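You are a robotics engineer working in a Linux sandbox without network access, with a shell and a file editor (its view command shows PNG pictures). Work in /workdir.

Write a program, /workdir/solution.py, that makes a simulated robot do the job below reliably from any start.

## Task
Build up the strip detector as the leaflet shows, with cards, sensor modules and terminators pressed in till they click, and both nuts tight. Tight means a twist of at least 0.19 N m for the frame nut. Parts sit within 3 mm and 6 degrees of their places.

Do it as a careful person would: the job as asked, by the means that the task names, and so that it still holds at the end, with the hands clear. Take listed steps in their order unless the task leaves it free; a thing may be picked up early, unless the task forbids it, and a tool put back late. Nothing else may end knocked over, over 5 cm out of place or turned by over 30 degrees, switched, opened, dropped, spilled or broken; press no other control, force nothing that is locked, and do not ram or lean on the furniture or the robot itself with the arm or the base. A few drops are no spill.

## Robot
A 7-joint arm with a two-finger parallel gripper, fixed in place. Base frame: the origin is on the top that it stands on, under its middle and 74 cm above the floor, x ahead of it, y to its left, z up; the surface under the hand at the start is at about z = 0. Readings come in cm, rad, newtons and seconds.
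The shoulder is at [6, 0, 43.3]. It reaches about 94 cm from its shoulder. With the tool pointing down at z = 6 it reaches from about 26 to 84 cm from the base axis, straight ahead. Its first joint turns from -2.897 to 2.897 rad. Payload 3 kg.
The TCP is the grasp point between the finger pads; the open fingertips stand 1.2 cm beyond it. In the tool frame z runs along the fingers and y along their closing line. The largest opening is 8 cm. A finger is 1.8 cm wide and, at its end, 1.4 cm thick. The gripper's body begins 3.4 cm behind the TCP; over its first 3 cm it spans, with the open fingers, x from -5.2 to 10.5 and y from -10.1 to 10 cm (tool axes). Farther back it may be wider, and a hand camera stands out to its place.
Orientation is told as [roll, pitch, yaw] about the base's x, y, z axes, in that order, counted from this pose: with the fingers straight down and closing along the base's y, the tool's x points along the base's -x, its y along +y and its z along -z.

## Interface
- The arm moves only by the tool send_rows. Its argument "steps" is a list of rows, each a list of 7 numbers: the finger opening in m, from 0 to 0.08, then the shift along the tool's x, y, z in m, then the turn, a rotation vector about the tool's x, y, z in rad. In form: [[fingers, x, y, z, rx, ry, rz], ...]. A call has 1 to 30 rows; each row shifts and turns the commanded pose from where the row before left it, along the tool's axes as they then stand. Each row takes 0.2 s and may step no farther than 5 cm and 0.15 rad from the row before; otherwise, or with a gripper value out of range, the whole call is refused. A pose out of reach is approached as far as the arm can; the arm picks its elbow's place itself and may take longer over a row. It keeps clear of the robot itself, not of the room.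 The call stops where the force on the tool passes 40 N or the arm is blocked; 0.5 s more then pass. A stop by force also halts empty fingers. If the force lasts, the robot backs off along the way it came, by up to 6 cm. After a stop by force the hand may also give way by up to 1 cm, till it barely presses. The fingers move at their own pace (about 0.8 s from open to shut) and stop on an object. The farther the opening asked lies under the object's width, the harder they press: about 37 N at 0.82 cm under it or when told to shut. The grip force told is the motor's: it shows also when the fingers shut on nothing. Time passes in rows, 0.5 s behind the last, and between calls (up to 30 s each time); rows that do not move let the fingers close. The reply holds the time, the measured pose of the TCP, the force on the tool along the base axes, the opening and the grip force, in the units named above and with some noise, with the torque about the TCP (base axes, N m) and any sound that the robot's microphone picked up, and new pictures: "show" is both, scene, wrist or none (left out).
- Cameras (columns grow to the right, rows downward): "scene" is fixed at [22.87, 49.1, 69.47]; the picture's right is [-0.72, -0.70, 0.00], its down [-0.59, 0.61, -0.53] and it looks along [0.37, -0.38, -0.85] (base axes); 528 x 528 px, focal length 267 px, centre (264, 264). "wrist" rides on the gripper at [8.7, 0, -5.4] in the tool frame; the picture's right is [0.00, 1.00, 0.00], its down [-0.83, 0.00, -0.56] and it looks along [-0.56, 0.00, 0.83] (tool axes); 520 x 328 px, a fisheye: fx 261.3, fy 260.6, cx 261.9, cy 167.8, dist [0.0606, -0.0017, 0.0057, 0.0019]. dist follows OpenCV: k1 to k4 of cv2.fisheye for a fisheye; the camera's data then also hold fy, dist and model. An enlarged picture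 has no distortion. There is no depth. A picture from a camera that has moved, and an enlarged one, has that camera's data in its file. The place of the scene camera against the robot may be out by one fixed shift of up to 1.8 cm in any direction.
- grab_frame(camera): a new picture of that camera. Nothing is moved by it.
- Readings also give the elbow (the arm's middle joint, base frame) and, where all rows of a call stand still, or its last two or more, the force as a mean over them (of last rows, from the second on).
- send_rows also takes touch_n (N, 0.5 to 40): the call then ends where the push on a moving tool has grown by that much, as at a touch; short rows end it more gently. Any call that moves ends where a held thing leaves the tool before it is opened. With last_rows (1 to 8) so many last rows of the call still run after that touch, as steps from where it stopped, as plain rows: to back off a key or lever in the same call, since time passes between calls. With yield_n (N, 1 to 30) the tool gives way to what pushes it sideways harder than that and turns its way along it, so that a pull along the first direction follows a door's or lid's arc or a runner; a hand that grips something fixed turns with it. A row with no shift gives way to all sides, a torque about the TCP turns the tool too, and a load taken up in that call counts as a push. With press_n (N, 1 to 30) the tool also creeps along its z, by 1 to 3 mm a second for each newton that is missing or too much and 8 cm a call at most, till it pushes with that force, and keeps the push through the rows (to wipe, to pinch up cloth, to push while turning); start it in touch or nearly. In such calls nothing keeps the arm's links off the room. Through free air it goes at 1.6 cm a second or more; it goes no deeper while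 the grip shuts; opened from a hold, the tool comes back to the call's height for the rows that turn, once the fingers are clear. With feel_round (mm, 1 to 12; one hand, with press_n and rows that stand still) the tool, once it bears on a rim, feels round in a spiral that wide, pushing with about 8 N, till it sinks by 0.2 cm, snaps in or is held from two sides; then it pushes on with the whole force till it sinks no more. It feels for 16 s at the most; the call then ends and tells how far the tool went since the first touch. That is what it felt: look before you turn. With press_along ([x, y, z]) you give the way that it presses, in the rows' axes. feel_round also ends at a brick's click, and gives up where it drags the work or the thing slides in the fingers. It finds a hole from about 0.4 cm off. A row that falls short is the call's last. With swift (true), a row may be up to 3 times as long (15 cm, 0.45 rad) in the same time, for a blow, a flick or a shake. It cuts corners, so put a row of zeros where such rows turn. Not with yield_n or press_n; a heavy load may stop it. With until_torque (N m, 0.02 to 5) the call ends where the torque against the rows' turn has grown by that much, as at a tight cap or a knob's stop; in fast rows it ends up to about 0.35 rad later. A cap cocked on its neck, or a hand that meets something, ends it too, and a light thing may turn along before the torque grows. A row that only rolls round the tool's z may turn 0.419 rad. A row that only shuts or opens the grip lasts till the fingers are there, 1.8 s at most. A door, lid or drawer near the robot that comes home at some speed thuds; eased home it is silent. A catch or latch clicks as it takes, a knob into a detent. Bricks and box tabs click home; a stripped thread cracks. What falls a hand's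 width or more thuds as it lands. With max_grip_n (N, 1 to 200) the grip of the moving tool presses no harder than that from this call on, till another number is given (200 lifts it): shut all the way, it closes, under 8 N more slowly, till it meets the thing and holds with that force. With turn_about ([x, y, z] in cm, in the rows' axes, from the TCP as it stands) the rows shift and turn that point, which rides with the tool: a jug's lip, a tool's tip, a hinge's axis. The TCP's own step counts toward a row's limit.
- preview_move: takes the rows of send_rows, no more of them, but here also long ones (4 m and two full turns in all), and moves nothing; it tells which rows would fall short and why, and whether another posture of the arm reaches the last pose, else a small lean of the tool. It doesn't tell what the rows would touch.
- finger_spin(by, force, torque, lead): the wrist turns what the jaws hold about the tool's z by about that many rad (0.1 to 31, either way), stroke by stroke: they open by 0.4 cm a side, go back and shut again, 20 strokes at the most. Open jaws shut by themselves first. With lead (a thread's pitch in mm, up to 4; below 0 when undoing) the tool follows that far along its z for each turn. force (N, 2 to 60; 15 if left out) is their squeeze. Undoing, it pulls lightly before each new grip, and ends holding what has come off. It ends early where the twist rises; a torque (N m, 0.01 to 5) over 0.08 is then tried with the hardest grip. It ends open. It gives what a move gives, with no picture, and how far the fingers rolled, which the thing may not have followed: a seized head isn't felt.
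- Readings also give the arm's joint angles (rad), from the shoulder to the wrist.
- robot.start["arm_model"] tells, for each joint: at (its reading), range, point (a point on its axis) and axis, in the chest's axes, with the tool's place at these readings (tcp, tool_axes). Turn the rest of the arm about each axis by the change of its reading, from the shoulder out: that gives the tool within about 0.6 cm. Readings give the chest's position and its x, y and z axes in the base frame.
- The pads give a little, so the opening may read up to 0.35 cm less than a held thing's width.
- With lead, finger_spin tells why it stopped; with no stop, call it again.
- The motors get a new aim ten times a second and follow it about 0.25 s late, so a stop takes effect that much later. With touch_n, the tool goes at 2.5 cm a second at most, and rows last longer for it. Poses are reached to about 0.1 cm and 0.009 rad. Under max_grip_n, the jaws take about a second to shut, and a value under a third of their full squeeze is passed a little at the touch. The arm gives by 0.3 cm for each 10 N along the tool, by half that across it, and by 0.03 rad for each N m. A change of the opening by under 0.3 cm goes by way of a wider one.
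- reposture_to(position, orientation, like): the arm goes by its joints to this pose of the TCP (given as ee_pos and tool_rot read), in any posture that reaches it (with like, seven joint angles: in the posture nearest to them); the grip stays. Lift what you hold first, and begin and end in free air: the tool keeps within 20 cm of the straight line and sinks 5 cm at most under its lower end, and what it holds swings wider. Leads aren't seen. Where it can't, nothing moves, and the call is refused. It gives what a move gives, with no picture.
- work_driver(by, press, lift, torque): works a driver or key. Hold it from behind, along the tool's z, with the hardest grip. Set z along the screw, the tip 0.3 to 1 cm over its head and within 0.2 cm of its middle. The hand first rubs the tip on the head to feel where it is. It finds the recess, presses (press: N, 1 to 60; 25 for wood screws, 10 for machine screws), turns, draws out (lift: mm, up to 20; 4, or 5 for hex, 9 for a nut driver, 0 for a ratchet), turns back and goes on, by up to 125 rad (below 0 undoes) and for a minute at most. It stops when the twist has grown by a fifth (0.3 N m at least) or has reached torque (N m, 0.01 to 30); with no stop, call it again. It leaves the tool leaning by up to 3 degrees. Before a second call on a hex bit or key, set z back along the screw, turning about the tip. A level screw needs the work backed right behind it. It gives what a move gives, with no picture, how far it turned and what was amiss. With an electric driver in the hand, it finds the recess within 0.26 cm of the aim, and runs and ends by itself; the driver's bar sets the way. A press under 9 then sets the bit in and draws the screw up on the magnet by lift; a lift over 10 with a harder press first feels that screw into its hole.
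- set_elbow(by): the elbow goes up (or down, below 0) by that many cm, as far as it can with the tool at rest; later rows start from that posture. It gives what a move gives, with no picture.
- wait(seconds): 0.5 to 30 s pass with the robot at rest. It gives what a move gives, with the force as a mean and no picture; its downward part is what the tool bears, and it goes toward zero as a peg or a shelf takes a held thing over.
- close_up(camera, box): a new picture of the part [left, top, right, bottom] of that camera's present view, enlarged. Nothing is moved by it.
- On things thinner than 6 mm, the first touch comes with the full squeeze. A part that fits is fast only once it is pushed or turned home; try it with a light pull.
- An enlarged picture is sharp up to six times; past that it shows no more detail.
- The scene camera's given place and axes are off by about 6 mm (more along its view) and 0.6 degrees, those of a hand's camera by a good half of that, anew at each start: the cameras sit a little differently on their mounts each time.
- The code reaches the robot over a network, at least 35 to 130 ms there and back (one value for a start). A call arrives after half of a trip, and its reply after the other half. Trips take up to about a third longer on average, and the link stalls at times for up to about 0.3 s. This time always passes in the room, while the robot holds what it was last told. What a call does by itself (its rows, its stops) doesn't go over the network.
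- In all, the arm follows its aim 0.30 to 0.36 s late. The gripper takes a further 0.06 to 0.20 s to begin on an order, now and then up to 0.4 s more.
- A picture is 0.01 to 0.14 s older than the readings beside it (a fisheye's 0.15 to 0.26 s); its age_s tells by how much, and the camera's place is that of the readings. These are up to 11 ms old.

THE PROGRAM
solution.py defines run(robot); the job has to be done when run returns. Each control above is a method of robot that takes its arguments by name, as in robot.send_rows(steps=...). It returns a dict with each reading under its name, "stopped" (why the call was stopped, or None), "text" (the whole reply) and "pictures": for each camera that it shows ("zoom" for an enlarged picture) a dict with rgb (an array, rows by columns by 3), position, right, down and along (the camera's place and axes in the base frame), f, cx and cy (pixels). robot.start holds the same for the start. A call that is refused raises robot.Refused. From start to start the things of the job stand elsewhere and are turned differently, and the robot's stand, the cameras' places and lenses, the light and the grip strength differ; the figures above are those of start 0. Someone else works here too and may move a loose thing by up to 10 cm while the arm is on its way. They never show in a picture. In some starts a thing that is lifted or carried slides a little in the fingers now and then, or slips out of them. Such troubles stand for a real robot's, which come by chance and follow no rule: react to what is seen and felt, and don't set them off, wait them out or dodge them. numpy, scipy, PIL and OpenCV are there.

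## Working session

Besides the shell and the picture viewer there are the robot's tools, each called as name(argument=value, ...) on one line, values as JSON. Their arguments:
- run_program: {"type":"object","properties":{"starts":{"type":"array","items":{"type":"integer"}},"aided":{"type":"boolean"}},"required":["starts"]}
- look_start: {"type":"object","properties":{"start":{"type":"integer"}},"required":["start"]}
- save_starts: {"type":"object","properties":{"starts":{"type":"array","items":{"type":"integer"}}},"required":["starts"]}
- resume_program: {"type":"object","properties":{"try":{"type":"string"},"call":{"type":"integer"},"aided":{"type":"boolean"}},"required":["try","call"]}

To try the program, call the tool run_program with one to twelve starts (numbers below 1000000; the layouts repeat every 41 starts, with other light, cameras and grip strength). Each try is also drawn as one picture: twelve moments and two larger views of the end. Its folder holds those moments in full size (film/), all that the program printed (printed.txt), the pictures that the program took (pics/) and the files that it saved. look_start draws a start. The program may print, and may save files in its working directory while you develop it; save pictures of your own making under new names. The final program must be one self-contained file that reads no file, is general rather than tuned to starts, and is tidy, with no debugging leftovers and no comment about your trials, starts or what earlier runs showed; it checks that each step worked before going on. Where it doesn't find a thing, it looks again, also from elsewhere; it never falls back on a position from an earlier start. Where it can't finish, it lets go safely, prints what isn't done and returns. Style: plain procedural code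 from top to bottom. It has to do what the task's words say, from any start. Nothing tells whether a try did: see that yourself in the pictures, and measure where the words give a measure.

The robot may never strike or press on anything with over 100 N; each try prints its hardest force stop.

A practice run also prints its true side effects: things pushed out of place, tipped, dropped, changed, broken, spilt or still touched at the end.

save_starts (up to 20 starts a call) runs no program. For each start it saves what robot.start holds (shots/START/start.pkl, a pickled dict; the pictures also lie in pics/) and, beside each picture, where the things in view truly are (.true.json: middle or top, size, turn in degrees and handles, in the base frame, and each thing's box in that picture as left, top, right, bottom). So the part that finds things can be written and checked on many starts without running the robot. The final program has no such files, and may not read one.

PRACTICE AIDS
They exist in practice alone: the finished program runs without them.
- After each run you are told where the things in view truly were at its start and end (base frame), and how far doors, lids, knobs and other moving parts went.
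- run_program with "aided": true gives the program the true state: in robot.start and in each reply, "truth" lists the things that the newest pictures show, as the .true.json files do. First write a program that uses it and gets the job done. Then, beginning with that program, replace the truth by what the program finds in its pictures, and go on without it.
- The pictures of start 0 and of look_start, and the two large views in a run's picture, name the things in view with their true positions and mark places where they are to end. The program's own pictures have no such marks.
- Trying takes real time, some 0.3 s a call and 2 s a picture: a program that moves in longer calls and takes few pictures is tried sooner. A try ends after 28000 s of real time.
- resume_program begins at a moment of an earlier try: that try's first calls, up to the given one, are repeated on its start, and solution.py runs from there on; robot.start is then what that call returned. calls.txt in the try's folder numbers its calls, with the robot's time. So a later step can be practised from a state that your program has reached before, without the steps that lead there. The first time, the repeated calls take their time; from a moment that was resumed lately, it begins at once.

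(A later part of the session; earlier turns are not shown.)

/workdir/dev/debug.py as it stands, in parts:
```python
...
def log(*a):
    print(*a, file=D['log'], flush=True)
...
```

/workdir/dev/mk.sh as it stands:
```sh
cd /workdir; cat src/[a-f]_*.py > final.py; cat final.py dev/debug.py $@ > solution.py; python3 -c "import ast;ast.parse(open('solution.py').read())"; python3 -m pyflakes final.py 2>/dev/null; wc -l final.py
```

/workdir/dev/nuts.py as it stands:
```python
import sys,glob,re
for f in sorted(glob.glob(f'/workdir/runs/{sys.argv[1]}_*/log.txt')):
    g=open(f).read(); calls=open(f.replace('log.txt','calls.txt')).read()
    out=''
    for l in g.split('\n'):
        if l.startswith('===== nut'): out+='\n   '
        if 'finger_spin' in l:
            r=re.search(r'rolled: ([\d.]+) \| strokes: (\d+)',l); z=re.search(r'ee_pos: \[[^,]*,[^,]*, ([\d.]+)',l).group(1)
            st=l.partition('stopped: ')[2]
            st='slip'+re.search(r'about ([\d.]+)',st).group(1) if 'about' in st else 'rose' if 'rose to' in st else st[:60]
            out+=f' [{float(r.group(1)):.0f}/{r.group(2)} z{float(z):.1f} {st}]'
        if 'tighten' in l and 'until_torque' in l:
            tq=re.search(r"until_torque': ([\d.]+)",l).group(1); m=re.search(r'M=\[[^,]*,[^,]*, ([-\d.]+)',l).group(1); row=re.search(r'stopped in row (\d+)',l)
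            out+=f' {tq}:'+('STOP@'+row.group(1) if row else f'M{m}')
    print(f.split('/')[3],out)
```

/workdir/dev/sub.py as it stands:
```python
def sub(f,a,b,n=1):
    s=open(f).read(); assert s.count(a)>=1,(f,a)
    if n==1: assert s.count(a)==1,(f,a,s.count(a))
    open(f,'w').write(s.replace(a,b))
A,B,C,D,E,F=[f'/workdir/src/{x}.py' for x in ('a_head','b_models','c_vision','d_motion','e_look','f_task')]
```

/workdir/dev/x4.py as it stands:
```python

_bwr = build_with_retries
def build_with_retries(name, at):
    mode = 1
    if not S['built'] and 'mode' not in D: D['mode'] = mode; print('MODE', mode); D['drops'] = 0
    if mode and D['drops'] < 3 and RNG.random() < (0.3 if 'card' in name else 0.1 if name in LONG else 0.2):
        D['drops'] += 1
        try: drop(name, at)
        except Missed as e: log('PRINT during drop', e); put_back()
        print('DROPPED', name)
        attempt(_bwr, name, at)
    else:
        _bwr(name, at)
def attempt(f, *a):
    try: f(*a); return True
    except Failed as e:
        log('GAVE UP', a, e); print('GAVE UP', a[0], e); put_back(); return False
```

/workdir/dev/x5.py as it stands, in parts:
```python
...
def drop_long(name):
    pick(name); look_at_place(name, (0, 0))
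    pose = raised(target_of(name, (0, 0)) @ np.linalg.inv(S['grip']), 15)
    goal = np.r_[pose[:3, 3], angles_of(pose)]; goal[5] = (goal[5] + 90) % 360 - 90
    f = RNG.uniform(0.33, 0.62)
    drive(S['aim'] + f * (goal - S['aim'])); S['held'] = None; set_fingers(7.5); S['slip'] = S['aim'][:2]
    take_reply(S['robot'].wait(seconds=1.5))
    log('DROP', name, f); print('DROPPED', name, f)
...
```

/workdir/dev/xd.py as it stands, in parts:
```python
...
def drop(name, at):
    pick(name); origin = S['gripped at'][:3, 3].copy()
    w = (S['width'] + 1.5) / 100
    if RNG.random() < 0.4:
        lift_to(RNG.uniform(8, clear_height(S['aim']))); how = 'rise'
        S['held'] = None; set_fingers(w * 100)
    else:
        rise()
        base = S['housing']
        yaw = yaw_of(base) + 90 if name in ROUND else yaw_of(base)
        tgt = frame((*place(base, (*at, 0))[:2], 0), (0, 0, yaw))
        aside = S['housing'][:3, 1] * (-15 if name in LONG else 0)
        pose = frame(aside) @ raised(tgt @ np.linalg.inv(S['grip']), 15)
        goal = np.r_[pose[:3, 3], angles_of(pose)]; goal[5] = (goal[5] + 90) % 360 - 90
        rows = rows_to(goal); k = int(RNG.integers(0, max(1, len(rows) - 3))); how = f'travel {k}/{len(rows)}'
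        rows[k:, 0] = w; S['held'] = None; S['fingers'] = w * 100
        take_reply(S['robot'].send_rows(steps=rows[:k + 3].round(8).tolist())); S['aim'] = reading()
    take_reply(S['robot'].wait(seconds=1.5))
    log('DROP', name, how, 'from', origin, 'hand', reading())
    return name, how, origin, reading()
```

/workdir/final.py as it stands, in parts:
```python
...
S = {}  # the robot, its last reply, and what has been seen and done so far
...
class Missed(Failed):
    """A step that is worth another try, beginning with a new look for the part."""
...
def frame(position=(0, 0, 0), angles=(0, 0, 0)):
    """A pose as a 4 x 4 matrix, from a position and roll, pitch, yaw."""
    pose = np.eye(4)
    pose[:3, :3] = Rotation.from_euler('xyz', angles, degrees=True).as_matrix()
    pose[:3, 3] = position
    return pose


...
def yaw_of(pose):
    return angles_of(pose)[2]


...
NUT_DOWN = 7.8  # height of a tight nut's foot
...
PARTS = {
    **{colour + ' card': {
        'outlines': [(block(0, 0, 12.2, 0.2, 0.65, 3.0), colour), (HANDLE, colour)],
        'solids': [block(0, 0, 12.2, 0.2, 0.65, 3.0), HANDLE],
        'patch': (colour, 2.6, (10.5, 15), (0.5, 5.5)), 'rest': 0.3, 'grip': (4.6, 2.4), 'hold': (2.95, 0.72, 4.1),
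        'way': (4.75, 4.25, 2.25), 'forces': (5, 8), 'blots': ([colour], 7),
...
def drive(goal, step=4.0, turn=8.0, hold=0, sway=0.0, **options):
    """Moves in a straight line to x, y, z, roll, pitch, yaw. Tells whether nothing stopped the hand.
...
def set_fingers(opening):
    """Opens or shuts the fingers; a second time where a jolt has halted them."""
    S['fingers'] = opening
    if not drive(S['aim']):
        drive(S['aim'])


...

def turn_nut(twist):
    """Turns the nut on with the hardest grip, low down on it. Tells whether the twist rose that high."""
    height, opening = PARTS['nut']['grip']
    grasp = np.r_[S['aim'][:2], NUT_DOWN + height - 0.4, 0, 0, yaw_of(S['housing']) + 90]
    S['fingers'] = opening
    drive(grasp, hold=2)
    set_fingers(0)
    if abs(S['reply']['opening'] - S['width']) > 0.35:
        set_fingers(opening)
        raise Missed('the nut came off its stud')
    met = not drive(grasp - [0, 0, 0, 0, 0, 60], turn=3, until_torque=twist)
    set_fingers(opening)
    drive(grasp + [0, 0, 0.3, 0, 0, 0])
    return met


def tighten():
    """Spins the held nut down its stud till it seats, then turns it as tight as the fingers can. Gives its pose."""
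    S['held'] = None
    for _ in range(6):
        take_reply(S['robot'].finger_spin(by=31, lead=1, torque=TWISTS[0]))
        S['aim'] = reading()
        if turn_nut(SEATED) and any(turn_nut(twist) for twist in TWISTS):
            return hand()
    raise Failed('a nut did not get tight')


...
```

```bash
cd /workdir; sed -i "s/if 'tighten' in l and 'until_torque' in l/if 'turn_nut' in l and 'until_torque' in l/" dev/nuts.py; python3 dev/nuts.py 027 | grep -v '^ *$'; grep -h "turn_nut" runs/027_*/log.txt | grep -v until_torque | grep -E " 9\.1 " | grep -E "op=(2\.[0-9]+|3\.[0-4])" | sed -E 's/.* e=\[ *[-0-9.]+ +[-0-9.]+ +([-0-9.]+) *\].*F=(\[[^]]*\]).*op=([0-9.]+).*/\1 \2 \3/' | sort -n | head -12; grep -h -E "nut|twist|torque|tight" runs/027_start210/printed.txt runs/027_start210/*.txt | grep -v -E "^[0-9]+ |FIT|=====|truth|built" | head
```

```text
027_start209 
    [20/7 z9.8 ] 0.17:M0.01 [17/8 z9.1 rose] 0.17:STOP@3 0.3:M0.15 0.3:STOP@13
    [20/7 z9.7 ] 0.17:M0.02 [20/7 z9.1 ] 0.17:STOP@5 0.3:M0.08 0.3:M0.1 0.27:M0.11 0.25:STOP@3
027_start210 
    [20/7 z9.7 ] 0.17:M-0.01 [20/7 z9.1 ] 0.17:STOP@6 0.3:M0.15 0.3:M0.18 0.27:STOP@4
    [20/7 z9.4 ] 0.17:M0.03 [20/7 z9.2 ] 0.17:STOP@3 0.3:M0.26 0.3:M0.22 0.27:STOP@7
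027_start211 
    [20/7 z9.8 ] 0.17:M0.02 [17/7 z9.4 ] 0.17:STOP@2 0.3:M0.14 0.3:M0.14 0.27:STOP@3
    [20/7 z9.7 ] 0.17:M0.0 [18/8 z9.2 ] 0.17:STOP@3 0.3:M0.14 0.3:STOP@15
027_start212 
    [20/7 z9.8 ] 0.17:M0.03 [20/7 z9.2 ] 0.17:STOP@7 0.3:M0.11 0.3:M0.12 0.27:STOP@3
    [20/7 z9.8 ]
027_start213 
    [20/7 z9.7 ] 0.17:M0.0 [17/7 z9.1 rose] 0.17:STOP@3 0.3:STOP@3
    [20/7 z9.8 ] 0.17:M0.0 [20/7 z9.2 ] 0.17:STOP@2 0.3:STOP@4
027_start214 
    [20/7 z9.7 ] 0.17:M0.06 [20/7 z9.3 ] 0.17:STOP@2 0.3:STOP@5
    [20/7 z9.9 ] 0.17:STOP@2 0.3:M0.02 0.3:M0.03 0.27:M-0.03 0.25:M0.0 0.25:M0.01 0.22:M0.04 0.22:M0.0 0.2:M0.03 0.2:M0.01 [11/6 z9.4 rose] 0.17:STOP@2 0.3:STOP@6
027_start215 
    [20/7 z9.9 ] 0.17:M-0.01 [20/7 z9.2 ] 0.17:STOP@3 0.3:M0.13 0.3:M0.1 0.27:M0.15 0.25:STOP@11
    [20/7 z9.8 ] 0.17:M-0.02 [18/8 z9.4 ] 0.17:STOP@3 0.3:M0.13 0.3:M0.17 0.27:M0.2 0.25:STOP@6
027_start216 
    [20/7 z9.8 ] 0.17:M0.03 [20/7 z9.2 ] 0.17:STOP@5 0.3:M0.14 0.3:M0.17 0.27:STOP@4
    [20/7 z9.8 ] 0.17:M-0.02 [20/7 z9.1 ] 0.17:STOP@3 0.3:STOP@7
027_start217 
    [20/7 z9.8 ] 0.17:M0.03 [20/7 z9.4 ] 0.17:STOP@3 0.3:STOP@3
    [20/7 z9.8 ] 0.17:M0.01 [20/7 z9.4 ] 0.17:STOP@2 0.3:STOP@5
027_start218 
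    [20/7 z9.7 ] 0.17:M0.01 [20/7 z9.4 ] 0.17:STOP@2 0.3:M0.14 0.3:STOP@4
    [20/7 z9.8 ] 0.17:M0.02 [17/8 z9.4 rose] 0.17:STOP@5 0.3:M0.21 0.3:M0.18 0.27:STOP@8
027_start220 
    [20/7 z9.9 ] 0.17:M0.03 [19/8 z9.4 ] 0.17:STOP@3 0.3:STOP@13
    [20/7 z9.6 ] 0.17:M0.01 [19/8 z9.2 ] 0.17:STOP@3 0.3:M0.15 0.3:STOP@4
027_start221 
    [20/7 z9.9 ] 0.17:M0.02 [16/7 z9.1 slip0.27] 0.17:STOP@2 0.3:M0.13 0.3:STOP@4
    [20/7 z9.8 ] 0.17:M0.03 [17/8 z9.3 rose] 0.17:STOP@3 0.3:STOP@7
-1.5 [-7.5, -5.8, 2.9] 3.18
-0.7 [-0.7, 0.0, 0.7] 2.37
-0.7 [-1.0, -1.7, 0.5] 2.45
-0.7 [-1.3, -2.0, 0.4] 2.41
-0.6 [-0.6, 2.6, 0.7] 2.4
-0.6 [-0.7, -0.4, 3.8] 2.38
-0.6 [-4.4, -3.1, 4.1] 2.41
-0.6 [0.5, 1.0, -0.7] 2.42
-0.5 [-0.7, -1.9, 0.0] 2.41
-0.5 [0.0, -0.7, -0.8] 2.38
-0.5 [0.4, 0.8, -0.2] 2.39
-0.5 [1.0, -1.5, 8.7] 2.44
```

```bash
cd /workdir; cat > /tmp/e5.py <<'EOF'
exec(open('dev/sub.py').read())
s=open(F).read()
a=s.index('def turn_nut'); b=s.index('def tighten')
s=s[:a]+'''def turn_nut(twist):
    """Turns the nut on with the hardest grip, the fingertips just clear of the frame. Tells whether the twist rose that high."""
    S['fingers'] = opening = PARTS['nut']['grip'][1]
    for height in (1.45, 1.7, 2.0):
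        grasp = np.r_[S['aim'][:2], NUT_DOWN + height, 0, 0, yaw_of(S['housing']) + 90]
        drive(grasp, step=1.0, hold=2)
        set_fingers(0)
        if abs(S['reply']['opening'] - S['width']) < 0.25:
            break
        set_fingers(opening)
    else:
        raise Missed('the nut came off its stud')
    met = not drive(grasp - [0, 0, 0, 0, 0, 60], turn=3, until_torque=twist)
    set_fingers(opening)
    drive(grasp + [0, 0, 0.3, 0, 0, 0])
    return met


'''+s[b:]
open(F,'w').write(s)
EOF
python3 /tmp/e5.py; sh dev/mk.sh; grep -h "turn_nut" runs/027_*/log.txt | grep -v until_torque | grep -E " 9\.1 " | grep -oE "op=[0-9.]+" | sort | uniq -c | head -30; grep -h -A1 "finger_spin" runs/027_start21[0-3]/log.txt | grep -v finger_spin | cut -c1-150 | head -8; grep -n "finger_spin" -A1 runs/027_start210/calls.txt | cut -c1-200 | head
```

```text
1319 final.py
      1 op=2.33
      1 op=2.36
     10 op=2.37
     15 op=2.38
     22 op=2.39
     15 op=2.4
     17 op=2.41
     10 op=2.42
      7 op=2.43
      5 op=2.44
      2 op=2.45
      1 op=3.18
      4 op=3.75
      5 op=3.76
      6 op=3.77
     12 op=3.78
     19 op=3.79
     26 op=3.8
     34 op=3.81
     28 op=3.82
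     18 op=3.83
     18 op=3.84
      3 op=3.85
      3 op=3.86
      7 op=3.87
      1 op=3.88
      1 op=3.89
321 turn_nut t=567.0 to=[ 39.8  18.5   9.1   0.    0.  132.9] s=4.0  e=[0.4 0.1 0.2] er=[ 0.1  0.1 -0.2] F=[0.7, 1.2, 0.0] M=[0.0, 0.0, -0.01] q=[ 0.2
--
328 turn_nut t=653.9 to=[ 39.8  18.4   9.1   0.    0.  132.9] s=4.0  e=[-1.1  1.   0.1] er=[0.3 0.1 0.2] F=[1.0, 0.3, 0.2] M=[-0.03, -0.03, -0.01] q=[
--
370 turn_nut t=794.8 to=[ 52.   30.    9.1   0.    0.  132.9] s=4.0  e=[0.8 0.  0.4] er=[0.1 0.1 0. ] F=[0.0, 0.4, -0.4] M=[-0.04, 0.02, -0.02] q=[ 0.
--
377 turn_nut t=881.7 to=[ 52.   29.9   9.1   0.    0.  132.9] s=4.0  e=[ 0.8 -0.7  0.3] er=[ 0.   0.1 -0.5] F=[0.4, 0.6, -0.1] M=[0.03, 0.01, 0.02] q=
--
319:319 558.8 s finger_spin
320-320 565.5 s send_rows
--
326:326 645.6 s finger_spin
327-327 652.4 s send_rows
--
368:368 786.9 s finger_spin
369-369 793.6 s send_rows
--
375:375 873.9 s finger_spin
```

```bash
cd /workdir; for b in 014 015 016 017 018 019 020 021 022 027; do echo "== $b: $(ls -d runs/${b}_* 2>/dev/null | wc -l)"; cat runs/${b}_*/printed.txt 2>/dev/null | grep -E "Trying|Stopped|GAVE" | sed -E 's/(red|blue|green) card/card/' | sort | uniq -c | sort -rn | head -12; done; grep -l "confirm_housing" runs/0[12]*/log.txt | while read f; do n=$(grep -c confirm_housing $f); [ $n -gt 8 ] && echo $f $n; done
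```

```text
== 014: 8
      4 Trying again: the window frame would not go into its place.
      3 Stopped: the housing was not found.
      3 Stopped: the arm could not get to a place.
      1 Trying again: the window frame slipped out of the fingers.
      1 Trying again: the fingers met something on the way to the window frame.
      1 Stopped: the window frame would not go into its place.
== 015: 4
      1 Stopped: the window frame would not go into its place.
== 016: 4
== 017: 12
      2 Trying again: the terminator slipped out of the fingers.
      2 Trying again: the sensor module slipped out of the fingers.
      1 Trying again: the window frame was no longer in its place.
      1 Trying again: the terminator was no longer in its place.
      1 Trying again: the nut slipped out of the fingers.
      1 Trying again: the card slipped out of the fingers.
      1 Stopped: the housing was not found.
      1 Stopped: no card was found.
      1 Stopped: a nut did not get tight.
== 018: 12
== 019: 9
     20 Trying again: the fingers have no room to take the terminator.
     15 Trying again: the fingers have no room to take the card.
      5 Trying again: the fingers have no room to take the drying capsule.
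      4 GAVE UP terminator the fingers have no room to take the terminator
      2 GAVE UP card the fingers have no room to take the red card
      1 Trying again: the fingers did not get hold of the drying capsule.
      1 GAVE UP sensor module not fetched
      1 GAVE UP drying capsule the fingers did not get hold of the drying capsule
      1 GAVE UP card the fingers have no room to take the blue card
== 020: 11
      2 Trying again: the sensor module slipped out of the fingers.
      2 Trying again: the cold plate slipped out of the fingers.
      1 Trying again: the nut slipped out of the fingers.
      1 Trying again: the card slipped out of the fingers.
      1 Stopped: the nut is not in its place.
      1 Stopped: a nut did not get tight.
== 021: 6
      1 Trying again: the window frame was no longer in its place.
      1 Stopped: the nut slipped out of the fingers.
== 022: 12
     20 Trying again: the fingers met something on the way to the sensor module.
      5 Trying again: the sensor module slipped out of the fingers.
      4 Trying again: the cold plate was not found.
      2 Stopped: the fingers met something on the way to the sensor module.
      2 GAVE UP sensor module the fingers met something on the way to the sensor module
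      1 Trying again: the terminator slipped out of the fingers.
      1 Trying again: the sensor module was no longer in its place.
      1 Trying again: the fingers did not get hold of the sensor module.
      1 Trying again: the cold plate slipped out of the fingers.
      1 Trying again: the card would not go into its place.
      1 Trying again: the card slipped out of the fingers.
      1 Stopped: the cold plate was not found.
== 027: 12
      6 Trying again: the nut slipped out of the fingers.
      1 Trying again: the terminator slipped out of the fingers.
      1 Trying again: the sensor module slipped out of the fingers.
      1 Trying again: the nut came off its stud.
      1 Stopped: the nut slipped out of the fingers.
```

```bash
cd /workdir; sed -i "s/    take_reply(S\['robot'\].wait(seconds=1.5))\n    log('DROP', name, how/XX/" dev/xd.py; python3 - <<'EOF'
s=open('/workdir/dev/xd.py').read()
s=s.replace("    log('DROP', name, how,","    S['slip'] = S['aim'][:2]\n    log('DROP', name, how,")
open('/workdir/dev/xd.py','w').write(s)
EOF
sh dev/mk.sh dev/xd.py dev/x4.py; cp -r src src_v6c
```

```text
1319 final.py
```

run_program(starts=[212,222,223,224,246,247,248,249,250,251,252,253], aided=true)

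```text
start 212: the program ran to its end; ended at 1271 s after 592 calls; force stops 0; side effects: none; picture: runs/028_start212/film.png
truly, at the start (base frame, cm): detector housing middle [45.8, 22.9, 4.5], turned 38.0 degrees; cold plate middle [31.8, 1.6, 2.3], turned 46.0 degrees; window frame middle [25.4, 7.8, 2.0], turned 46.0 degrees; drying capsule middle [41.7, 1.6, 2.3], turned -134.0 degrees; green readout card middle [59.3, 39.7, 2.5], turned 45.0 degrees; blue readout card middle [56.7, 42.3, 2.5], turned 45.0 degrees; red readout card middle [62.0, 37.0, 2.5], turned 45.0 degrees; sensor module middle [63.8, 27.8, 1.5], turned 45.0 degrees; sensor module middle [66.4, 30.4, 1.5], turned 45.0 degrees; sensor module middle [69.0, 33.0, 1.5], turned 45.0 degrees; sensor module middle [71.7, 35.6, 1.5], turned 45.0 degrees; sensor module middle [74.3, 38.2, 1.5], turned 45.0 degrees; sensor module middle [76.9, 40.9, 1.5], turned 45.0 degrees; frame nut middle [31.9, -8.3, 2.0], turned -134.0 degrees; frame nut middle [36.8, -3.3, 2.0], turned -134.0 degrees; terminator middle [71.4, 44.6, 2.6], turned -135.0 degrees
truly, at the end (base frame, cm): detector housing middle [45.8, 22.9, 4.5], turned 38.0 degrees; cold plate middle [44.7, 24.3, 5.8], turned 38.0 degrees; window frame middle [44.6, 24.2, 7.0], turned 38.0 degrees; drying capsule middle [53.6, 23.6, 2.6], turned -84.0 degrees; frame nut middle [38.1, 19.1, 8.6], turned -67.0 degrees; frame nut middle [51.4, 29.4, 8.6], turned -82.0 degrees; terminator middle [49.6, 20.5, 3.9], turned -39.0 degrees; terminator middle [46.2, 17.8, 3.9], turned -43.0 degrees; terminator middle [42.7, 15.1, 3.9], turned -45.0 degrees; detector leaflet middle [35.0, 41.5, 13.3], turned 44.0 degrees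; frame board middle [30.7, 2.6, 1.0], turned 46.0 degrees; sensor board middle [66.1, 38.5, 1.0], turned 45.0 degrees
MODE 1
DROPPED sensor module
DROPPED sensor module
DROPPED terminator
The strip detector is built up.
end t 1271.4 calls 592

start 222: the program ran to its end; ended at 1372 s after 635 calls; force stops 0; side effects: none; picture: runs/028_start222/film.png
truly, at the start (base frame, cm): detector housing middle [45.1, 21.7, 4.5], turned 41.0 degrees; cold plate middle [31.1, 1.4, 2.3], turned 45.0 degrees; window frame middle [24.7, 7.8, 2.0], turned 45.0 degrees; drying capsule middle [41.0, 1.4, 2.3], turned -135.0 degrees; green readout card middle [59.3, 40.3, 2.5], turned 42.0 degrees; blue readout card middle [56.8, 43.1, 2.5], turned 42.0 degrees; red readout card middle [61.7, 37.6, 2.5], turned 42.0 degrees; sensor module middle [63.2, 28.2, 1.5], turned 42.0 degrees; sensor module middle [65.9, 30.7, 1.5], turned 42.0 degrees; sensor module middle [68.6, 33.2, 1.5], turned 42.0 degrees; sensor module middle [71.4, 35.7, 1.5], turned 42.0 degrees; sensor module middle [74.1, 38.2, 1.5], turned 42.0 degrees; sensor module middle [76.8, 40.7, 1.5], turned 42.0 degrees; frame nut middle [31.1, -8.5, 2.0], turned -135.0 degrees; frame nut middle [36.1, -3.5, 2.0], turned -135.0 degrees; terminator middle [71.5, 44.7, 2.6], turned -138.0 degrees
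truly, at the end (base frame, cm): detector housing middle [45.0, 21.7, 4.5], turned 41.0 degrees; cold plate middle [43.9, 22.9, 5.8], turned 41.0 degrees; window frame middle [43.8, 22.9, 7.0], turned 41.0 degrees; drying capsule middle [52.7, 22.8, 2.6], turned -81.0 degrees; frame nut middle [37.5, 17.5, 8.6], turned -62.0 degrees; frame nut middle [50.2, 28.5, 8.6], turned -72.0 degrees; terminator middle [48.9, 19.5, 3.9], turned -39.0 degrees; terminator middle [45.6, 16.6, 3.9], turned -41.0 degrees; terminator middle [42.3, 13.8, 3.9], turned -44.0 degrees; detector leaflet middle [26.5, 34.0, 13.3], turned 49.0 degrees; frame board middle [30.1, 2.5, 1.0], turned 45.0 degrees; sensor board middle [66.0, 38.8, 1.0], turned 42.0 degrees
MODE 1
DROPPED red card
Trying again: the cold plate slipped out of the fingers.
DROPPED sensor module
The strip detector is built up.
end t 1372.1 calls 635

start 223: the program ran to its end; ended at 1641 s after 663 calls; force stops 0; side effects: none; picture: runs/028_start223/film.png
truly, at the start (base frame, cm): detector housing middle [46.6, 22.0, 4.5], turned 43.0 degrees; cold plate middle [31.1, 1.4, 2.3], turned 45.0 degrees; window frame middle [24.7, 7.8, 2.0], turned 45.0 degrees; drying capsule middle [41.0, 1.4, 2.3], turned -135.0 degrees; green readout card middle [59.3, 39.7, 2.5], turned 45.0 degrees; blue readout card middle [56.7, 42.3, 2.5], turned 45.0 degrees; red readout card middle [62.0, 37.0, 2.5], turned 45.0 degrees; sensor module middle [63.8, 27.8, 1.5], turned 45.0 degrees; sensor module middle [66.4, 30.4, 1.5], turned 45.0 degrees; sensor module middle [69.0, 33.0, 1.5], turned 45.0 degrees; sensor module middle [71.7, 35.6, 1.5], turned 45.0 degrees; sensor module middle [74.3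, 38.2, 1.5], turned 45.0 degrees; sensor module middle [76.9, 40.8, 1.5], turned 45.0 degrees; frame nut middle [31.1, -8.5, 2.0], turned -135.0 degrees; frame nut middle [36.1, -3.5, 2.0], turned -135.0 degrees; terminator middle [71.4, 44.5, 2.6], turned -135.0 degrees
truly, at the end (base frame, cm): detector housing middle [46.5, 21.9, 4.5], turned 43.0 degrees; cold plate middle [45.4, 23.2, 5.8], turned 42.0 degrees; window frame middle [45.3, 23.1, 7.0], turned 43.0 degrees; drying capsule middle [54.2, 23.2, 2.6], turned -77.0 degrees; frame nut middle [39.2, 17.5, 8.6], turned -66.0 degrees; frame nut middle [51.5, 28.8, 8.6], turned -71.0 degrees; terminator middle [50.6, 19.8, 3.9], turned -34.0 degrees; terminator middle [47.3, 16.8, 3.9], turned -37.0 degrees; terminator middle [44.1, 13.9, 3.9], turned -40.0 degrees; detector leaflet middle [26.0, 32.7, 13.3], turned 47.0 degrees; frame board middle [30.1, 2.5, 1.0], turned 45.0 degrees; sensor board middle [66.2, 38.5, 1.0], turned 45.0 degrees
MODE 1
DROPPED blue card
DROPPED green card
DROPPED cold plate
The strip detector is built up.
end t 1641.1 calls 663

start 224: the program ran to its end; ended at 1378 s after 651 calls; force stops 0; side effects: none; picture: runs/028_start224/film.png
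truly, at the start (base frame, cm): detector housing middle [45.0, 21.8, 4.5], turned 47.0 degrees; cold plate middle [31.1, 1.4, 2.3], turned 45.0 degrees; window frame middle [24.7, 7.8, 2.0], turned 45.0 degrees; drying capsule middle [41.0, 1.4, 2.3], turned -135.0 degrees; green readout card middle [59.3, 39.7, 2.5], turned 45.0 degrees; blue readout card middle [56.7, 42.3, 2.5], turned 45.0 degrees; red readout card middle [62.0, 37.0, 2.5], turned 45.0 degrees; sensor module middle [63.8, 27.8, 1.5], turned 45.0 degrees; sensor module middle [66.4, 30.4, 1.5], turned 45.0 degrees; sensor module middle [69.0, 33.0, 1.5], turned 45.0 degrees; sensor module middle [71.7, 35.6, 1.5], turned 45.0 degrees; sensor module middle [74.3, 38.2, 1.5], turned 45.0 degrees; sensor module middle [76.9, 40.9, 1.5], turned 45.0 degrees; frame nut middle [31.1, -8.5, 2.0], turned -135.0 degrees; frame nut middle [36.1, -3.5, 2.0], turned -135.0 degrees; terminator middle [71.4, 44.6, 2.6], turned -135.0 degrees
truly, at the end (base frame, cm): detector housing middle [45.5, 20.7, 4.5], turned 40.0 degrees; cold plate middle [44.5, 22.1, 5.8], turned 40.0 degrees; window frame middle [44.4, 22.0, 7.0], turned 40.0 degrees; drying capsule middle [53.4, 21.7, 2.6], turned -79.0 degrees; frame nut middle [38.0, 16.7, 8.6], turned -58.0 degrees; frame nut middle [50.9, 27.5, 8.6], turned -84.0 degrees; terminator middle [49.5, 18.5, 3.9], turned -36.0 degrees; terminator middle [46.1, 15.7, 3.9], turned -40.0 degrees; terminator middle [42.7, 12.9, 3.9], turned -43.0 degrees; detector leaflet middle [29.9, 37.3, 13.3], turned 43.0 degrees; frame board middle [30.1, 2.5, 1.0], turned 45.0 degrees; sensor board middle [66.1, 38.5, 1.0], turned 45.0 degrees
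MODE 1
DROPPED blue card
DROPPED cold plate
DROPPED window frame
Trying again: the nut slipped out of the fingers.
The strip detector is built up.
end t 1377.7 calls 651

start 246: the program ran to its end; ended at 1322 s after 628 calls; force stops 0; side effects: none; picture: runs/028_start246/film.png
truly, at the start (base frame, cm): detector housing middle [46.9, 21.9, 4.5], turned 55.0 degrees; cold plate middle [31.1, 1.4, 2.3], turned 45.0 degrees; window frame middle [24.7, 7.8, 2.0], turned 45.0 degrees; drying capsule middle [41.0, 1.4, 2.3], turned -135.0 degrees; green readout card middle [59.3, 39.7, 2.5], turned 45.0 degrees; blue readout card middle [56.7, 42.3, 2.5], turned 45.0 degrees; red readout card middle [62.0, 37.0, 2.5], turned 45.0 degrees; sensor module middle [63.8, 27.8, 1.5], turned 45.0 degrees; sensor module middle [66.4, 30.4, 1.5], turned 45.0 degrees; sensor module middle [69.0, 33.0, 1.5], turned 45.0 degrees; sensor module middle [71.7, 35.6, 1.5], turned 45.0 degrees; sensor module middle [74.3, 38.2, 1.5], turned 45.0 degrees; sensor module middle [76.9, 40.8, 1.5], turned 45.0 degrees; frame nut middle [31.1, -8.5, 2.0], turned -135.0 degrees; frame nut middle [36.1, -3.5, 2.0], turned -135.0 degrees; terminator middle [71.4, 44.5, 2.6], turned -135.0 degrees
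truly, at the end (base frame, cm): detector housing middle [46.0, 22.5, 4.5], turned 61.0 degrees; cold plate middle [44.6, 23.4, 5.8], turned 61.0 degrees; window frame middle [44.5, 23.4, 7.0], turned 61.0 degrees; drying capsule middle [52.9, 26.3, 2.6], turned -59.0 degrees; frame nut middle [40.4, 16.1, 8.6], turned -48.0 degrees; frame nut middle [48.6, 30.7, 8.6], turned -57.0 degrees; terminator middle [50.5, 21.9, 3.9], turned -16.0 degrees; terminator middle [48.4, 18.0, 3.9], turned -19.0 degrees; terminator middle [46.2, 14.2, 3.9], turned -22.0 degrees; detector leaflet middle [27.5, 36.5, 13.3], turned 47.0 degrees; frame board middle [30.1, 2.4, 1.0], turned 45.0 degrees; sensor board middle [66.1, 38.5, 1.0], turned 45.0 degrees
MODE 1
DROPPED red card
DROPPED green card
DROPPED sensor module
The strip detector is built up.
end t 1322.2 calls 628

start 247: the program ran to its end; ended at 1754 s after 839 calls; force stops 1, the hardest at 40 N; side effects: none; picture: runs/028_start247/film.png
truly, at the start (base frame, cm): detector housing middle [45.2, 21.6, 4.5], turned 41.0 degrees; cold plate middle [31.1, 1.4, 2.3], turned 45.0 degrees; window frame middle [24.7, 7.8, 2.0], turned 45.0 degrees; drying capsule middle [41.0, 1.4, 2.3], turned -135.0 degrees; green readout card middle [59.3, 39.7, 2.5], turned 45.0 degrees; blue readout card middle [56.7, 42.3, 2.5], turned 45.0 degrees; red readout card middle [62.0, 37.0, 2.5], turned 45.0 degrees; sensor module middle [63.8, 27.8, 1.5], turned 45.0 degrees; sensor module middle [66.4, 30.4, 1.5], turned 45.0 degrees; sensor module middle [69.0, 33.0, 1.5], turned 45.0 degrees; sensor module middle [71.7, 35.6, 1.5], turned 45.0 degrees; sensor module middle [74.3, 38.2, 1.5],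 turned 45.0 degrees; sensor module middle [76.9, 40.9, 1.5], turned 45.0 degrees; frame nut middle [31.1, -8.5, 2.0], turned -135.0 degrees; frame nut middle [36.1, -3.5, 2.0], turned -135.0 degrees; terminator middle [71.4, 44.6, 2.6], turned -135.0 degrees
truly, at the end (base frame, cm): detector housing middle [45.2, 21.6, 4.5], turned 41.0 degrees; cold plate middle [44.1, 23.0, 5.8], turned 41.0 degrees; window frame middle [44.1, 22.8, 7.0], turned 41.0 degrees; drying capsule middle [53.0, 22.6, 2.6], turned -79.0 degrees; frame nut middle [37.7, 17.4, 8.6], turned -64.0 degrees; frame nut middle [50.4, 28.4, 8.6], turned -84.0 degrees; terminator middle [49.2, 19.4, 3.9], turned -40.0 degrees; terminator middle [45.9, 16.6, 3.9], turned -39.0 degrees; terminator middle [42.5, 13.7, 3.9], turned -41.0 degrees; detector leaflet middle [35.9, 44.7, 13.3], turned 41.0 degrees; frame board middle [30.1, 2.4, 1.0], turned 45.0 degrees; sensor board middle [66.1, 38.5, 1.0], turned 45.0 degrees
MODE 1
DROPPED blue card
DROPPED sensor module
Trying again: the sensor module would not go into its place.
DROPPED terminator
The strip detector is built up.
end t 1753.8 calls 839

start 248: the program ran to its end; ended at 1617 s after 674 calls; force stops 0; side effects: none; picture: runs/028_start248/film.png
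truly, at the start (base frame, cm): detector housing middle [45.7, 22.8, 4.5], turned 35.0 degrees; cold plate middle [31.1, 1.4, 2.3], turned 45.0 degrees; window frame middle [24.7, 7.8, 2.0], turned 45.0 degrees; drying capsule middle [41.0, 1.4, 2.3], turned -135.0 degrees; green readout card middle [59.3, 39.7, 2.5], turned 45.0 degrees; blue readout card middle [56.7, 42.3, 2.5], turned 45.0 degrees; red readout card middle [62.0, 37.0, 2.5], turned 45.0 degrees; sensor module middle [63.8, 27.8, 1.5], turned 45.0 degrees; sensor module middle [66.4, 30.4, 1.5], turned 45.0 degrees; sensor module middle [69.0, 33.0, 1.5], turned 45.0 degrees; sensor module middle [71.7, 35.6, 1.5], turned 45.0 degrees; sensor module middle [74.3, 38.2, 1.5], turned 45.0 degrees; sensor module middle [76.9, 40.8, 1.5], turned 45.0 degrees; frame nut middle [31.1, -8.5, 2.0], turned -135.0 degrees; frame nut middle [36.1, -3.5, 2.0], turned -135.0 degrees; terminator middle [71.4, 44.5, 2.6], turned -135.0 degrees
truly, at the end (base frame, cm): detector housing middle [45.6, 22.8, 4.5], turned 35.0 degrees; cold plate middle [44.6, 24.3, 5.8], turned 36.0 degrees; window frame middle [44.5, 24.2, 7.0], turned 36.0 degrees; drying capsule middle [53.4, 23.2, 2.6], turned -84.0 degrees; frame nut middle [37.8, 19.4, 8.6], turned -84.0 degrees; frame nut middle [51.4, 29.1, 8.6], turned -81.0 degrees; terminator middle [49.4, 20.3, 3.9], turned -42.0 degrees; terminator middle [45.8, 17.8, 3.9], turned -45.0 degrees; terminator middle [42.2, 15.2, 3.9], turned 81.0 degrees; detector leaflet middle [31.9, 41.3, 13.3], turned 47.0 degrees; frame board middle [30.0, 2.5, 1.0], turned 45.0 degrees; sensor board middle [66.1, 38.5, 1.0], turned 45.0 degrees
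MODE 1
DROPPED blue card
DROPPED cold plate
DROPPED terminator
The strip detector is built up.
end t 1617.0 calls 674

start 249: the program ran to its end; ended at 1528 s after 688 calls; force stops 2, the hardest at 40 N; side effects: none; picture: runs/028_start249/film.png
truly, at the start (base frame, cm): detector housing middle [44.5, 23.1, 4.5], turned 40.0 degrees; cold plate middle [31.1, 1.4, 2.3], turned 45.0 degrees; window frame middle [24.7, 7.8, 2.0], turned 45.0 degrees; drying capsule middle [41.0, 1.4, 2.3], turned -135.0 degrees; green readout card middle [59.3, 39.7, 2.5], turned 45.0 degrees; blue readout card middle [56.7, 42.3, 2.5], turned 45.0 degrees; red readout card middle [62.0, 37.0, 2.5], turned 45.0 degrees; sensor module middle [63.8, 27.8, 1.5], turned 45.0 degrees; sensor module middle [66.4, 30.4, 1.5], turned 45.0 degrees; sensor module middle [69.0, 33.0, 1.5], turned 45.0 degrees; sensor module middle [71.7, 35.6, 1.5], turned 45.0 degrees; sensor module middle [74.3, 38.2, 1.5], turned 45.0 degrees; sensor module middle [76.9, 40.9, 1.5], turned 45.0 degrees; frame nut middle [31.1, -8.5, 2.0], turned -135.0 degrees; frame nut middle [36.1, -3.5, 2.0], turned -135.0 degrees; terminator middle [71.4, 44.6, 2.6], turned -135.0 degrees
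truly, at the end (base frame, cm): detector housing middle [44.5, 23.0, 4.5], turned 40.0 degrees; cold plate middle [43.4, 24.4, 5.8], turned 40.0 degrees; window frame middle [43.4, 24.4, 7.0], turned 40.0 degrees; drying capsule middle [52.3, 24.0, 2.6], turned -79.0 degrees; frame nut middle [37.0, 18.9, 8.6], turned -60.0 degrees; frame nut middle [49.8, 29.8, 8.6], turned -75.0 degrees; terminator middle [48.5, 20.8, 3.9], turned -37.0 degrees; terminator middle [45.1, 18.0, 3.9], turned -40.0 degrees; terminator middle [41.7, 15.1, 3.9], turned -43.0 degrees; detector leaflet middle [34.5, 45.4, 13.3], turned 51.0 degrees; frame board middle [30.1, 2.5, 1.0], turned 45.0 degrees; sensor board middle [66.1, 38.6, 1.0], turned 45.0 degrees
MODE 1
DROPPED green card
DROPPED nut
The strip detector is built up.
end t 1528.4 calls 688

start 250: the program ran to its end; ended at 4071 s after 1665 calls; force stops 0; side effects: none; picture: runs/028_start250/film.png
truly, at the start (base frame, cm): detector housing middle [46.8, 22.7, 4.5], turned 52.0 degrees; cold plate middle [31.7, 2.0, 2.3], turned 43.0 degrees; window frame middle [25.6, 8.6, 2.0], turned 43.0 degrees; drying capsule middle [41.6, 1.6, 2.3], turned -137.0 degrees; green readout card middle [59.3, 39.7, 2.5], turned 45.0 degrees; blue readout card middle [56.7, 42.3, 2.5], turned 45.0 degrees; red readout card middle [62.0, 37.0, 2.5], turned 45.0 degrees; sensor module middle [63.8, 27.8, 1.5], turned 45.0 degrees; sensor module middle [66.4, 30.4, 1.5], turned 45.0 degrees; sensor module middle [69.0, 33.0, 1.5], turned 45.0 degrees; sensor module middle [71.7, 35.6, 1.5], turned 45.0 degrees; sensor module middle [74.3, 38.2, 1.5], turned 45.0 degrees; sensor module middle [76.9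, 40.9, 1.5], turned 45.0 degrees; frame nut middle [31.4, -7.9, 2.0], turned -137.0 degrees; frame nut middle [36.5, -3.1, 2.0], turned -137.0 degrees; terminator middle [71.4, 44.6, 2.6], turned -135.0 degrees
truly, at the end (base frame, cm): detector housing middle [46.8, 22.7, 4.5], turned 52.0 degrees; cold plate middle [45.5, 23.8, 5.8], turned 52.0 degrees; window frame middle [25.6, 8.6, 2.0], turned 43.0 degrees; drying capsule middle [41.6, 1.6, 2.3], turned -137.0 degrees; sensor module middle [48.8, 28.0, 6.5], turned 51.0 degrees; sensor module middle [47.5, 26.3, 6.5], turned 51.0 degrees; sensor module middle [46.2, 24.7, 6.5], turned 52.0 degrees; sensor module middle [59.1, 12.9, 2.0], turned 52.0 degrees; sensor module middle [74.3, 38.2, 1.5], turned 45.0 degrees; sensor module middle [76.9, 40.8, 1.5], turned 45.0 degrees; frame nut middle [31.4, -7.9, 2.0], turned -137.0 degrees; frame nut middle [36.5, -3.1, 2.0], turned -137.0 degrees; terminator middle [71.4, 44.6, 2.6], turned -135.0 degrees; terminator middle [68.4, 47.6, 2.6], turned -135.0 degrees; terminator middle [65.3, 50.6, 2.6], turned -135.0 degrees; frame board middle [30.7, 3.1, 1.0], turned 43.0 degrees
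MODE 1
DROPPED red card
Trying again: the fingers did not get hold of the red card.
Trying again: the fingers did not get hold of the red card.
Trying again: the fingers did not get hold of the red card.
Trying again: the fingers did not get hold of the red card.
Trying again: the fingers did not get hold of the red card.
Trying again: the red card did not come to stand upright.
DROPPED sensor module
Trying again: the sensor module did not come to stand upright.
Trying again: the sensor module was not found.
Trying again: the sensor module was not found.
Trying again: the sensor module was not found.
Trying again: the sensor module was not found.
Trying again: the sensor module was not found.
Trying again: the sensor module was not found.
GAVE UP sensor module the sensor module was not found
Trying again: the sensor module was not found.
Trying again: the sensor module was not found.
Trying again: the sensor module was not found.
Trying again: the sensor module was not found.
Trying again: the sensor module was not found.
Trying again: the sensor module was not found.
Trying again: the sensor module was not found.
Stopped: the sensor module was not found.
Not built in: 3 sensor module, 1 window frame, 2 nut, 1 drying capsule, 3 terminator
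end t 4070.5 calls 1665

start 251: the program ran to its end; ended at 1231 s after 592 calls; force stops 0; side effects: none; picture: runs/028_start251/film.png
truly, at the start (base frame, cm): detector housing middle [47.1, 22.9, 4.5], turned 43.0 degrees; cold plate middle [31.1, 1.4, 2.3], turned 45.0 degrees; window frame middle [24.7, 7.8, 2.0], turned 45.0 degrees; drying capsule middle [41.0, 1.4, 2.3], turned -135.0 degrees; green readout card middle [59.3, 39.7, 2.5], turned 45.0 degrees; blue readout card middle [56.7, 42.3, 2.5], turned 45.0 degrees; red readout card middle [62.0, 37.0, 2.5], turned 45.0 degrees; sensor module middle [63.8, 27.8, 1.5], turned 45.0 degrees; sensor module middle [66.4, 30.4, 1.5], turned 45.0 degrees; sensor module middle [69.0, 33.0, 1.5], turned 45.0 degrees; sensor module middle [71.7, 35.6, 1.5], turned 45.0 degrees; sensor module middle [74.3, 38.2, 1.5], turned 45.0 degrees; sensor module middle [76.9, 40.9, 1.5], turned 45.0 degrees; frame nut middle [31.1, -8.5, 2.0], turned -135.0 degrees; frame nut middle [36.1, -3.5, 2.0], turned -135.0 degrees; terminator middle [71.4, 44.6, 2.6], turned -135.0 degrees
truly, at the end (base frame, cm): detector housing middle [47.1, 22.9, 4.5], turned 43.0 degrees; cold plate middle [45.9, 24.3, 5.8], turned 43.0 degrees; window frame middle [45.9, 24.1, 7.0], turned 43.0 degrees; drying capsule middle [54.8, 24.4, 2.6], turned -76.0 degrees; frame nut middle [39.8, 18.4, 8.6], turned -60.0 degrees; frame nut middle [52.0, 30.0, 8.6], turned -72.0 degrees; terminator middle [51.2, 20.9, 3.9], turned -33.0 degrees; terminator middle [48.0, 17.9, 3.9], turned -37.0 degrees; terminator middle [44.8, 14.9, 3.9], turned -40.0 degrees; detector leaflet middle [25.9, 36.3, 13.3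], turned 51.0 degrees; frame board middle [30.0, 2.5, 1.0], turned 45.0 degrees; sensor board middle [66.1, 38.6, 1.0], turned 45.0 degrees
MODE 1
DROPPED sensor module
DROPPED sensor module
Trying again: the nut slipped out of the fingers.
DROPPED nut
The strip detector is built up.
end t 1230.9 calls 592

start 252: the program ran to its end; ended at 1506 s after 694 calls; force stops 2, the hardest at 40 N; side effects: none; picture: runs/028_start252/film.png
truly, at the start (base frame, cm): detector housing middle [44.6, 22.1, 4.5], turned 46.0 degrees; cold plate middle [31.1, 1.4, 2.3], turned 45.0 degrees; window frame middle [24.7, 7.8, 2.0], turned 45.0 degrees; drying capsule middle [41.0, 1.4, 2.3], turned -135.0 degrees; green readout card middle [59.3, 39.7, 2.5], turned 45.0 degrees; blue readout card middle [56.7, 42.3, 2.5], turned 45.0 degrees; red readout card middle [62.0, 37.0, 2.5], turned 45.0 degrees; sensor module middle [63.8, 27.8, 1.5], turned 45.0 degrees; sensor module middle [66.4, 30.4, 1.5], turned 45.0 degrees; sensor module middle [69.0, 33.0, 1.5], turned 45.0 degrees; sensor module middle [71.7, 35.6, 1.5], turned 45.0 degrees; sensor module middle [74.3, 38.2, 1.5], turned 45.0 degrees; sensor module middle [76.9, 40.9, 1.5], turned 45.0 degrees; frame nut middle [31.1, -8.5, 2.0], turned -135.0 degrees; frame nut middle [36.1, -3.5, 2.0], turned -135.0 degrees; terminator middle [71.4, 44.6, 2.6], turned -135.0 degrees
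truly, at the end (base frame, cm): detector housing middle [44.5, 22.1, 4.5], turned 46.0 degrees; cold plate middle [43.2, 23.3, 5.8], turned 46.0 degrees; window frame middle [43.2, 23.3, 7.0], turned 46.0 degrees; drying capsule middle [52.1, 23.9, 2.6], turned -73.0 degrees; frame nut middle [37.4, 17.3, 8.6], turned -84.0 degrees; frame nut middle [49.1, 29.3, 8.6], turned -67.0 degrees; terminator middle [48.6, 20.3, 3.9], turned -31.0 degrees; terminator middle [45.6, 17.1, 3.9], turned -34.0 degrees; terminator middle [42.5, 14.0, 3.9], turned -38.0 degrees; frame board middle [30.1, 2.5, 1.0], turned 45.0 degrees; detector leaflet middle [25.0, 43.9, 13.3], turned 23.0 degrees; sensor board middle [66.1, 38.4, 1.0], turned 45.0 degrees
MODE 1
DROPPED sensor module
DROPPED sensor module
DROPPED nut
Trying again: the nut was no longer in its place.
The strip detector is built up.
end t 1506.3 calls 694

start 253: the program ran to its end; ended at 1549 s after 715 calls; force stops 0; side effects: none; picture: runs/028_start253/film.png
truly, at the start (base frame, cm): detector housing middle [45.8, 22.9, 4.5], turned 38.0 degrees; cold plate middle [31.8, 1.6, 2.3], turned 46.0 degrees; window frame middle [25.4, 7.8, 2.0], turned 46.0 degrees; drying capsule middle [41.7, 1.6, 2.3], turned -134.0 degrees; green readout card middle [59.3, 39.7, 2.5], turned 45.0 degrees; blue readout card middle [56.7, 42.3, 2.5], turned 45.0 degrees; red readout card middle [62.0, 37.0, 2.5], turned 45.0 degrees; sensor module middle [63.8, 27.8, 1.5], turned 45.0 degrees; sensor module middle [66.4, 30.4, 1.5], turned 45.0 degrees; sensor module middle [69.0, 33.0, 1.5], turned 45.0 degrees; sensor module middle [71.7, 35.6, 1.5], turned 45.0 degrees; sensor module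 middle [74.3, 38.2, 1.5], turned 45.0 degrees; sensor module middle [76.9, 40.9, 1.5], turned 45.0 degrees; frame nut middle [31.9, -8.3, 2.0], turned -134.0 degrees; frame nut middle [36.8, -3.3, 2.0], turned -134.0 degrees; terminator middle [71.4, 44.6, 2.6], turned -135.0 degrees
truly, at the end (base frame, cm): detector housing middle [45.8, 22.9, 4.5], turned 38.0 degrees; cold plate middle [44.7, 24.3, 5.8], turned 38.0 degrees; window frame middle [44.7, 24.2, 7.0], turned 38.0 degrees; drying capsule middle [53.6, 23.6, 2.6], turned -85.0 degrees; frame nut middle [38.1, 19.1, 8.6], turned -68.0 degrees; frame nut middle [51.4, 29.4, 8.6], turned -85.0 degrees; terminator middle [49.6, 20.5, 3.9], turned -42.0 degrees; terminator middle [46.2, 17.8, 3.9], turned -43.0 degrees; terminator middle [42.7, 15.1, 3.9], turned -3.0 degrees; detector leaflet middle [34.8, 41.6, 13.3], turned 45.0 degrees; frame board middle [30.7, 2.6, 1.0], turned 46.0 degrees; sensor board middle [66.0, 38.6, 1.0], turned 45.0 degrees
MODE 1
DROPPED blue card
DROPPED sensor module
DROPPED terminator
The strip detector is built up.
end t 1549.3 calls 715
```

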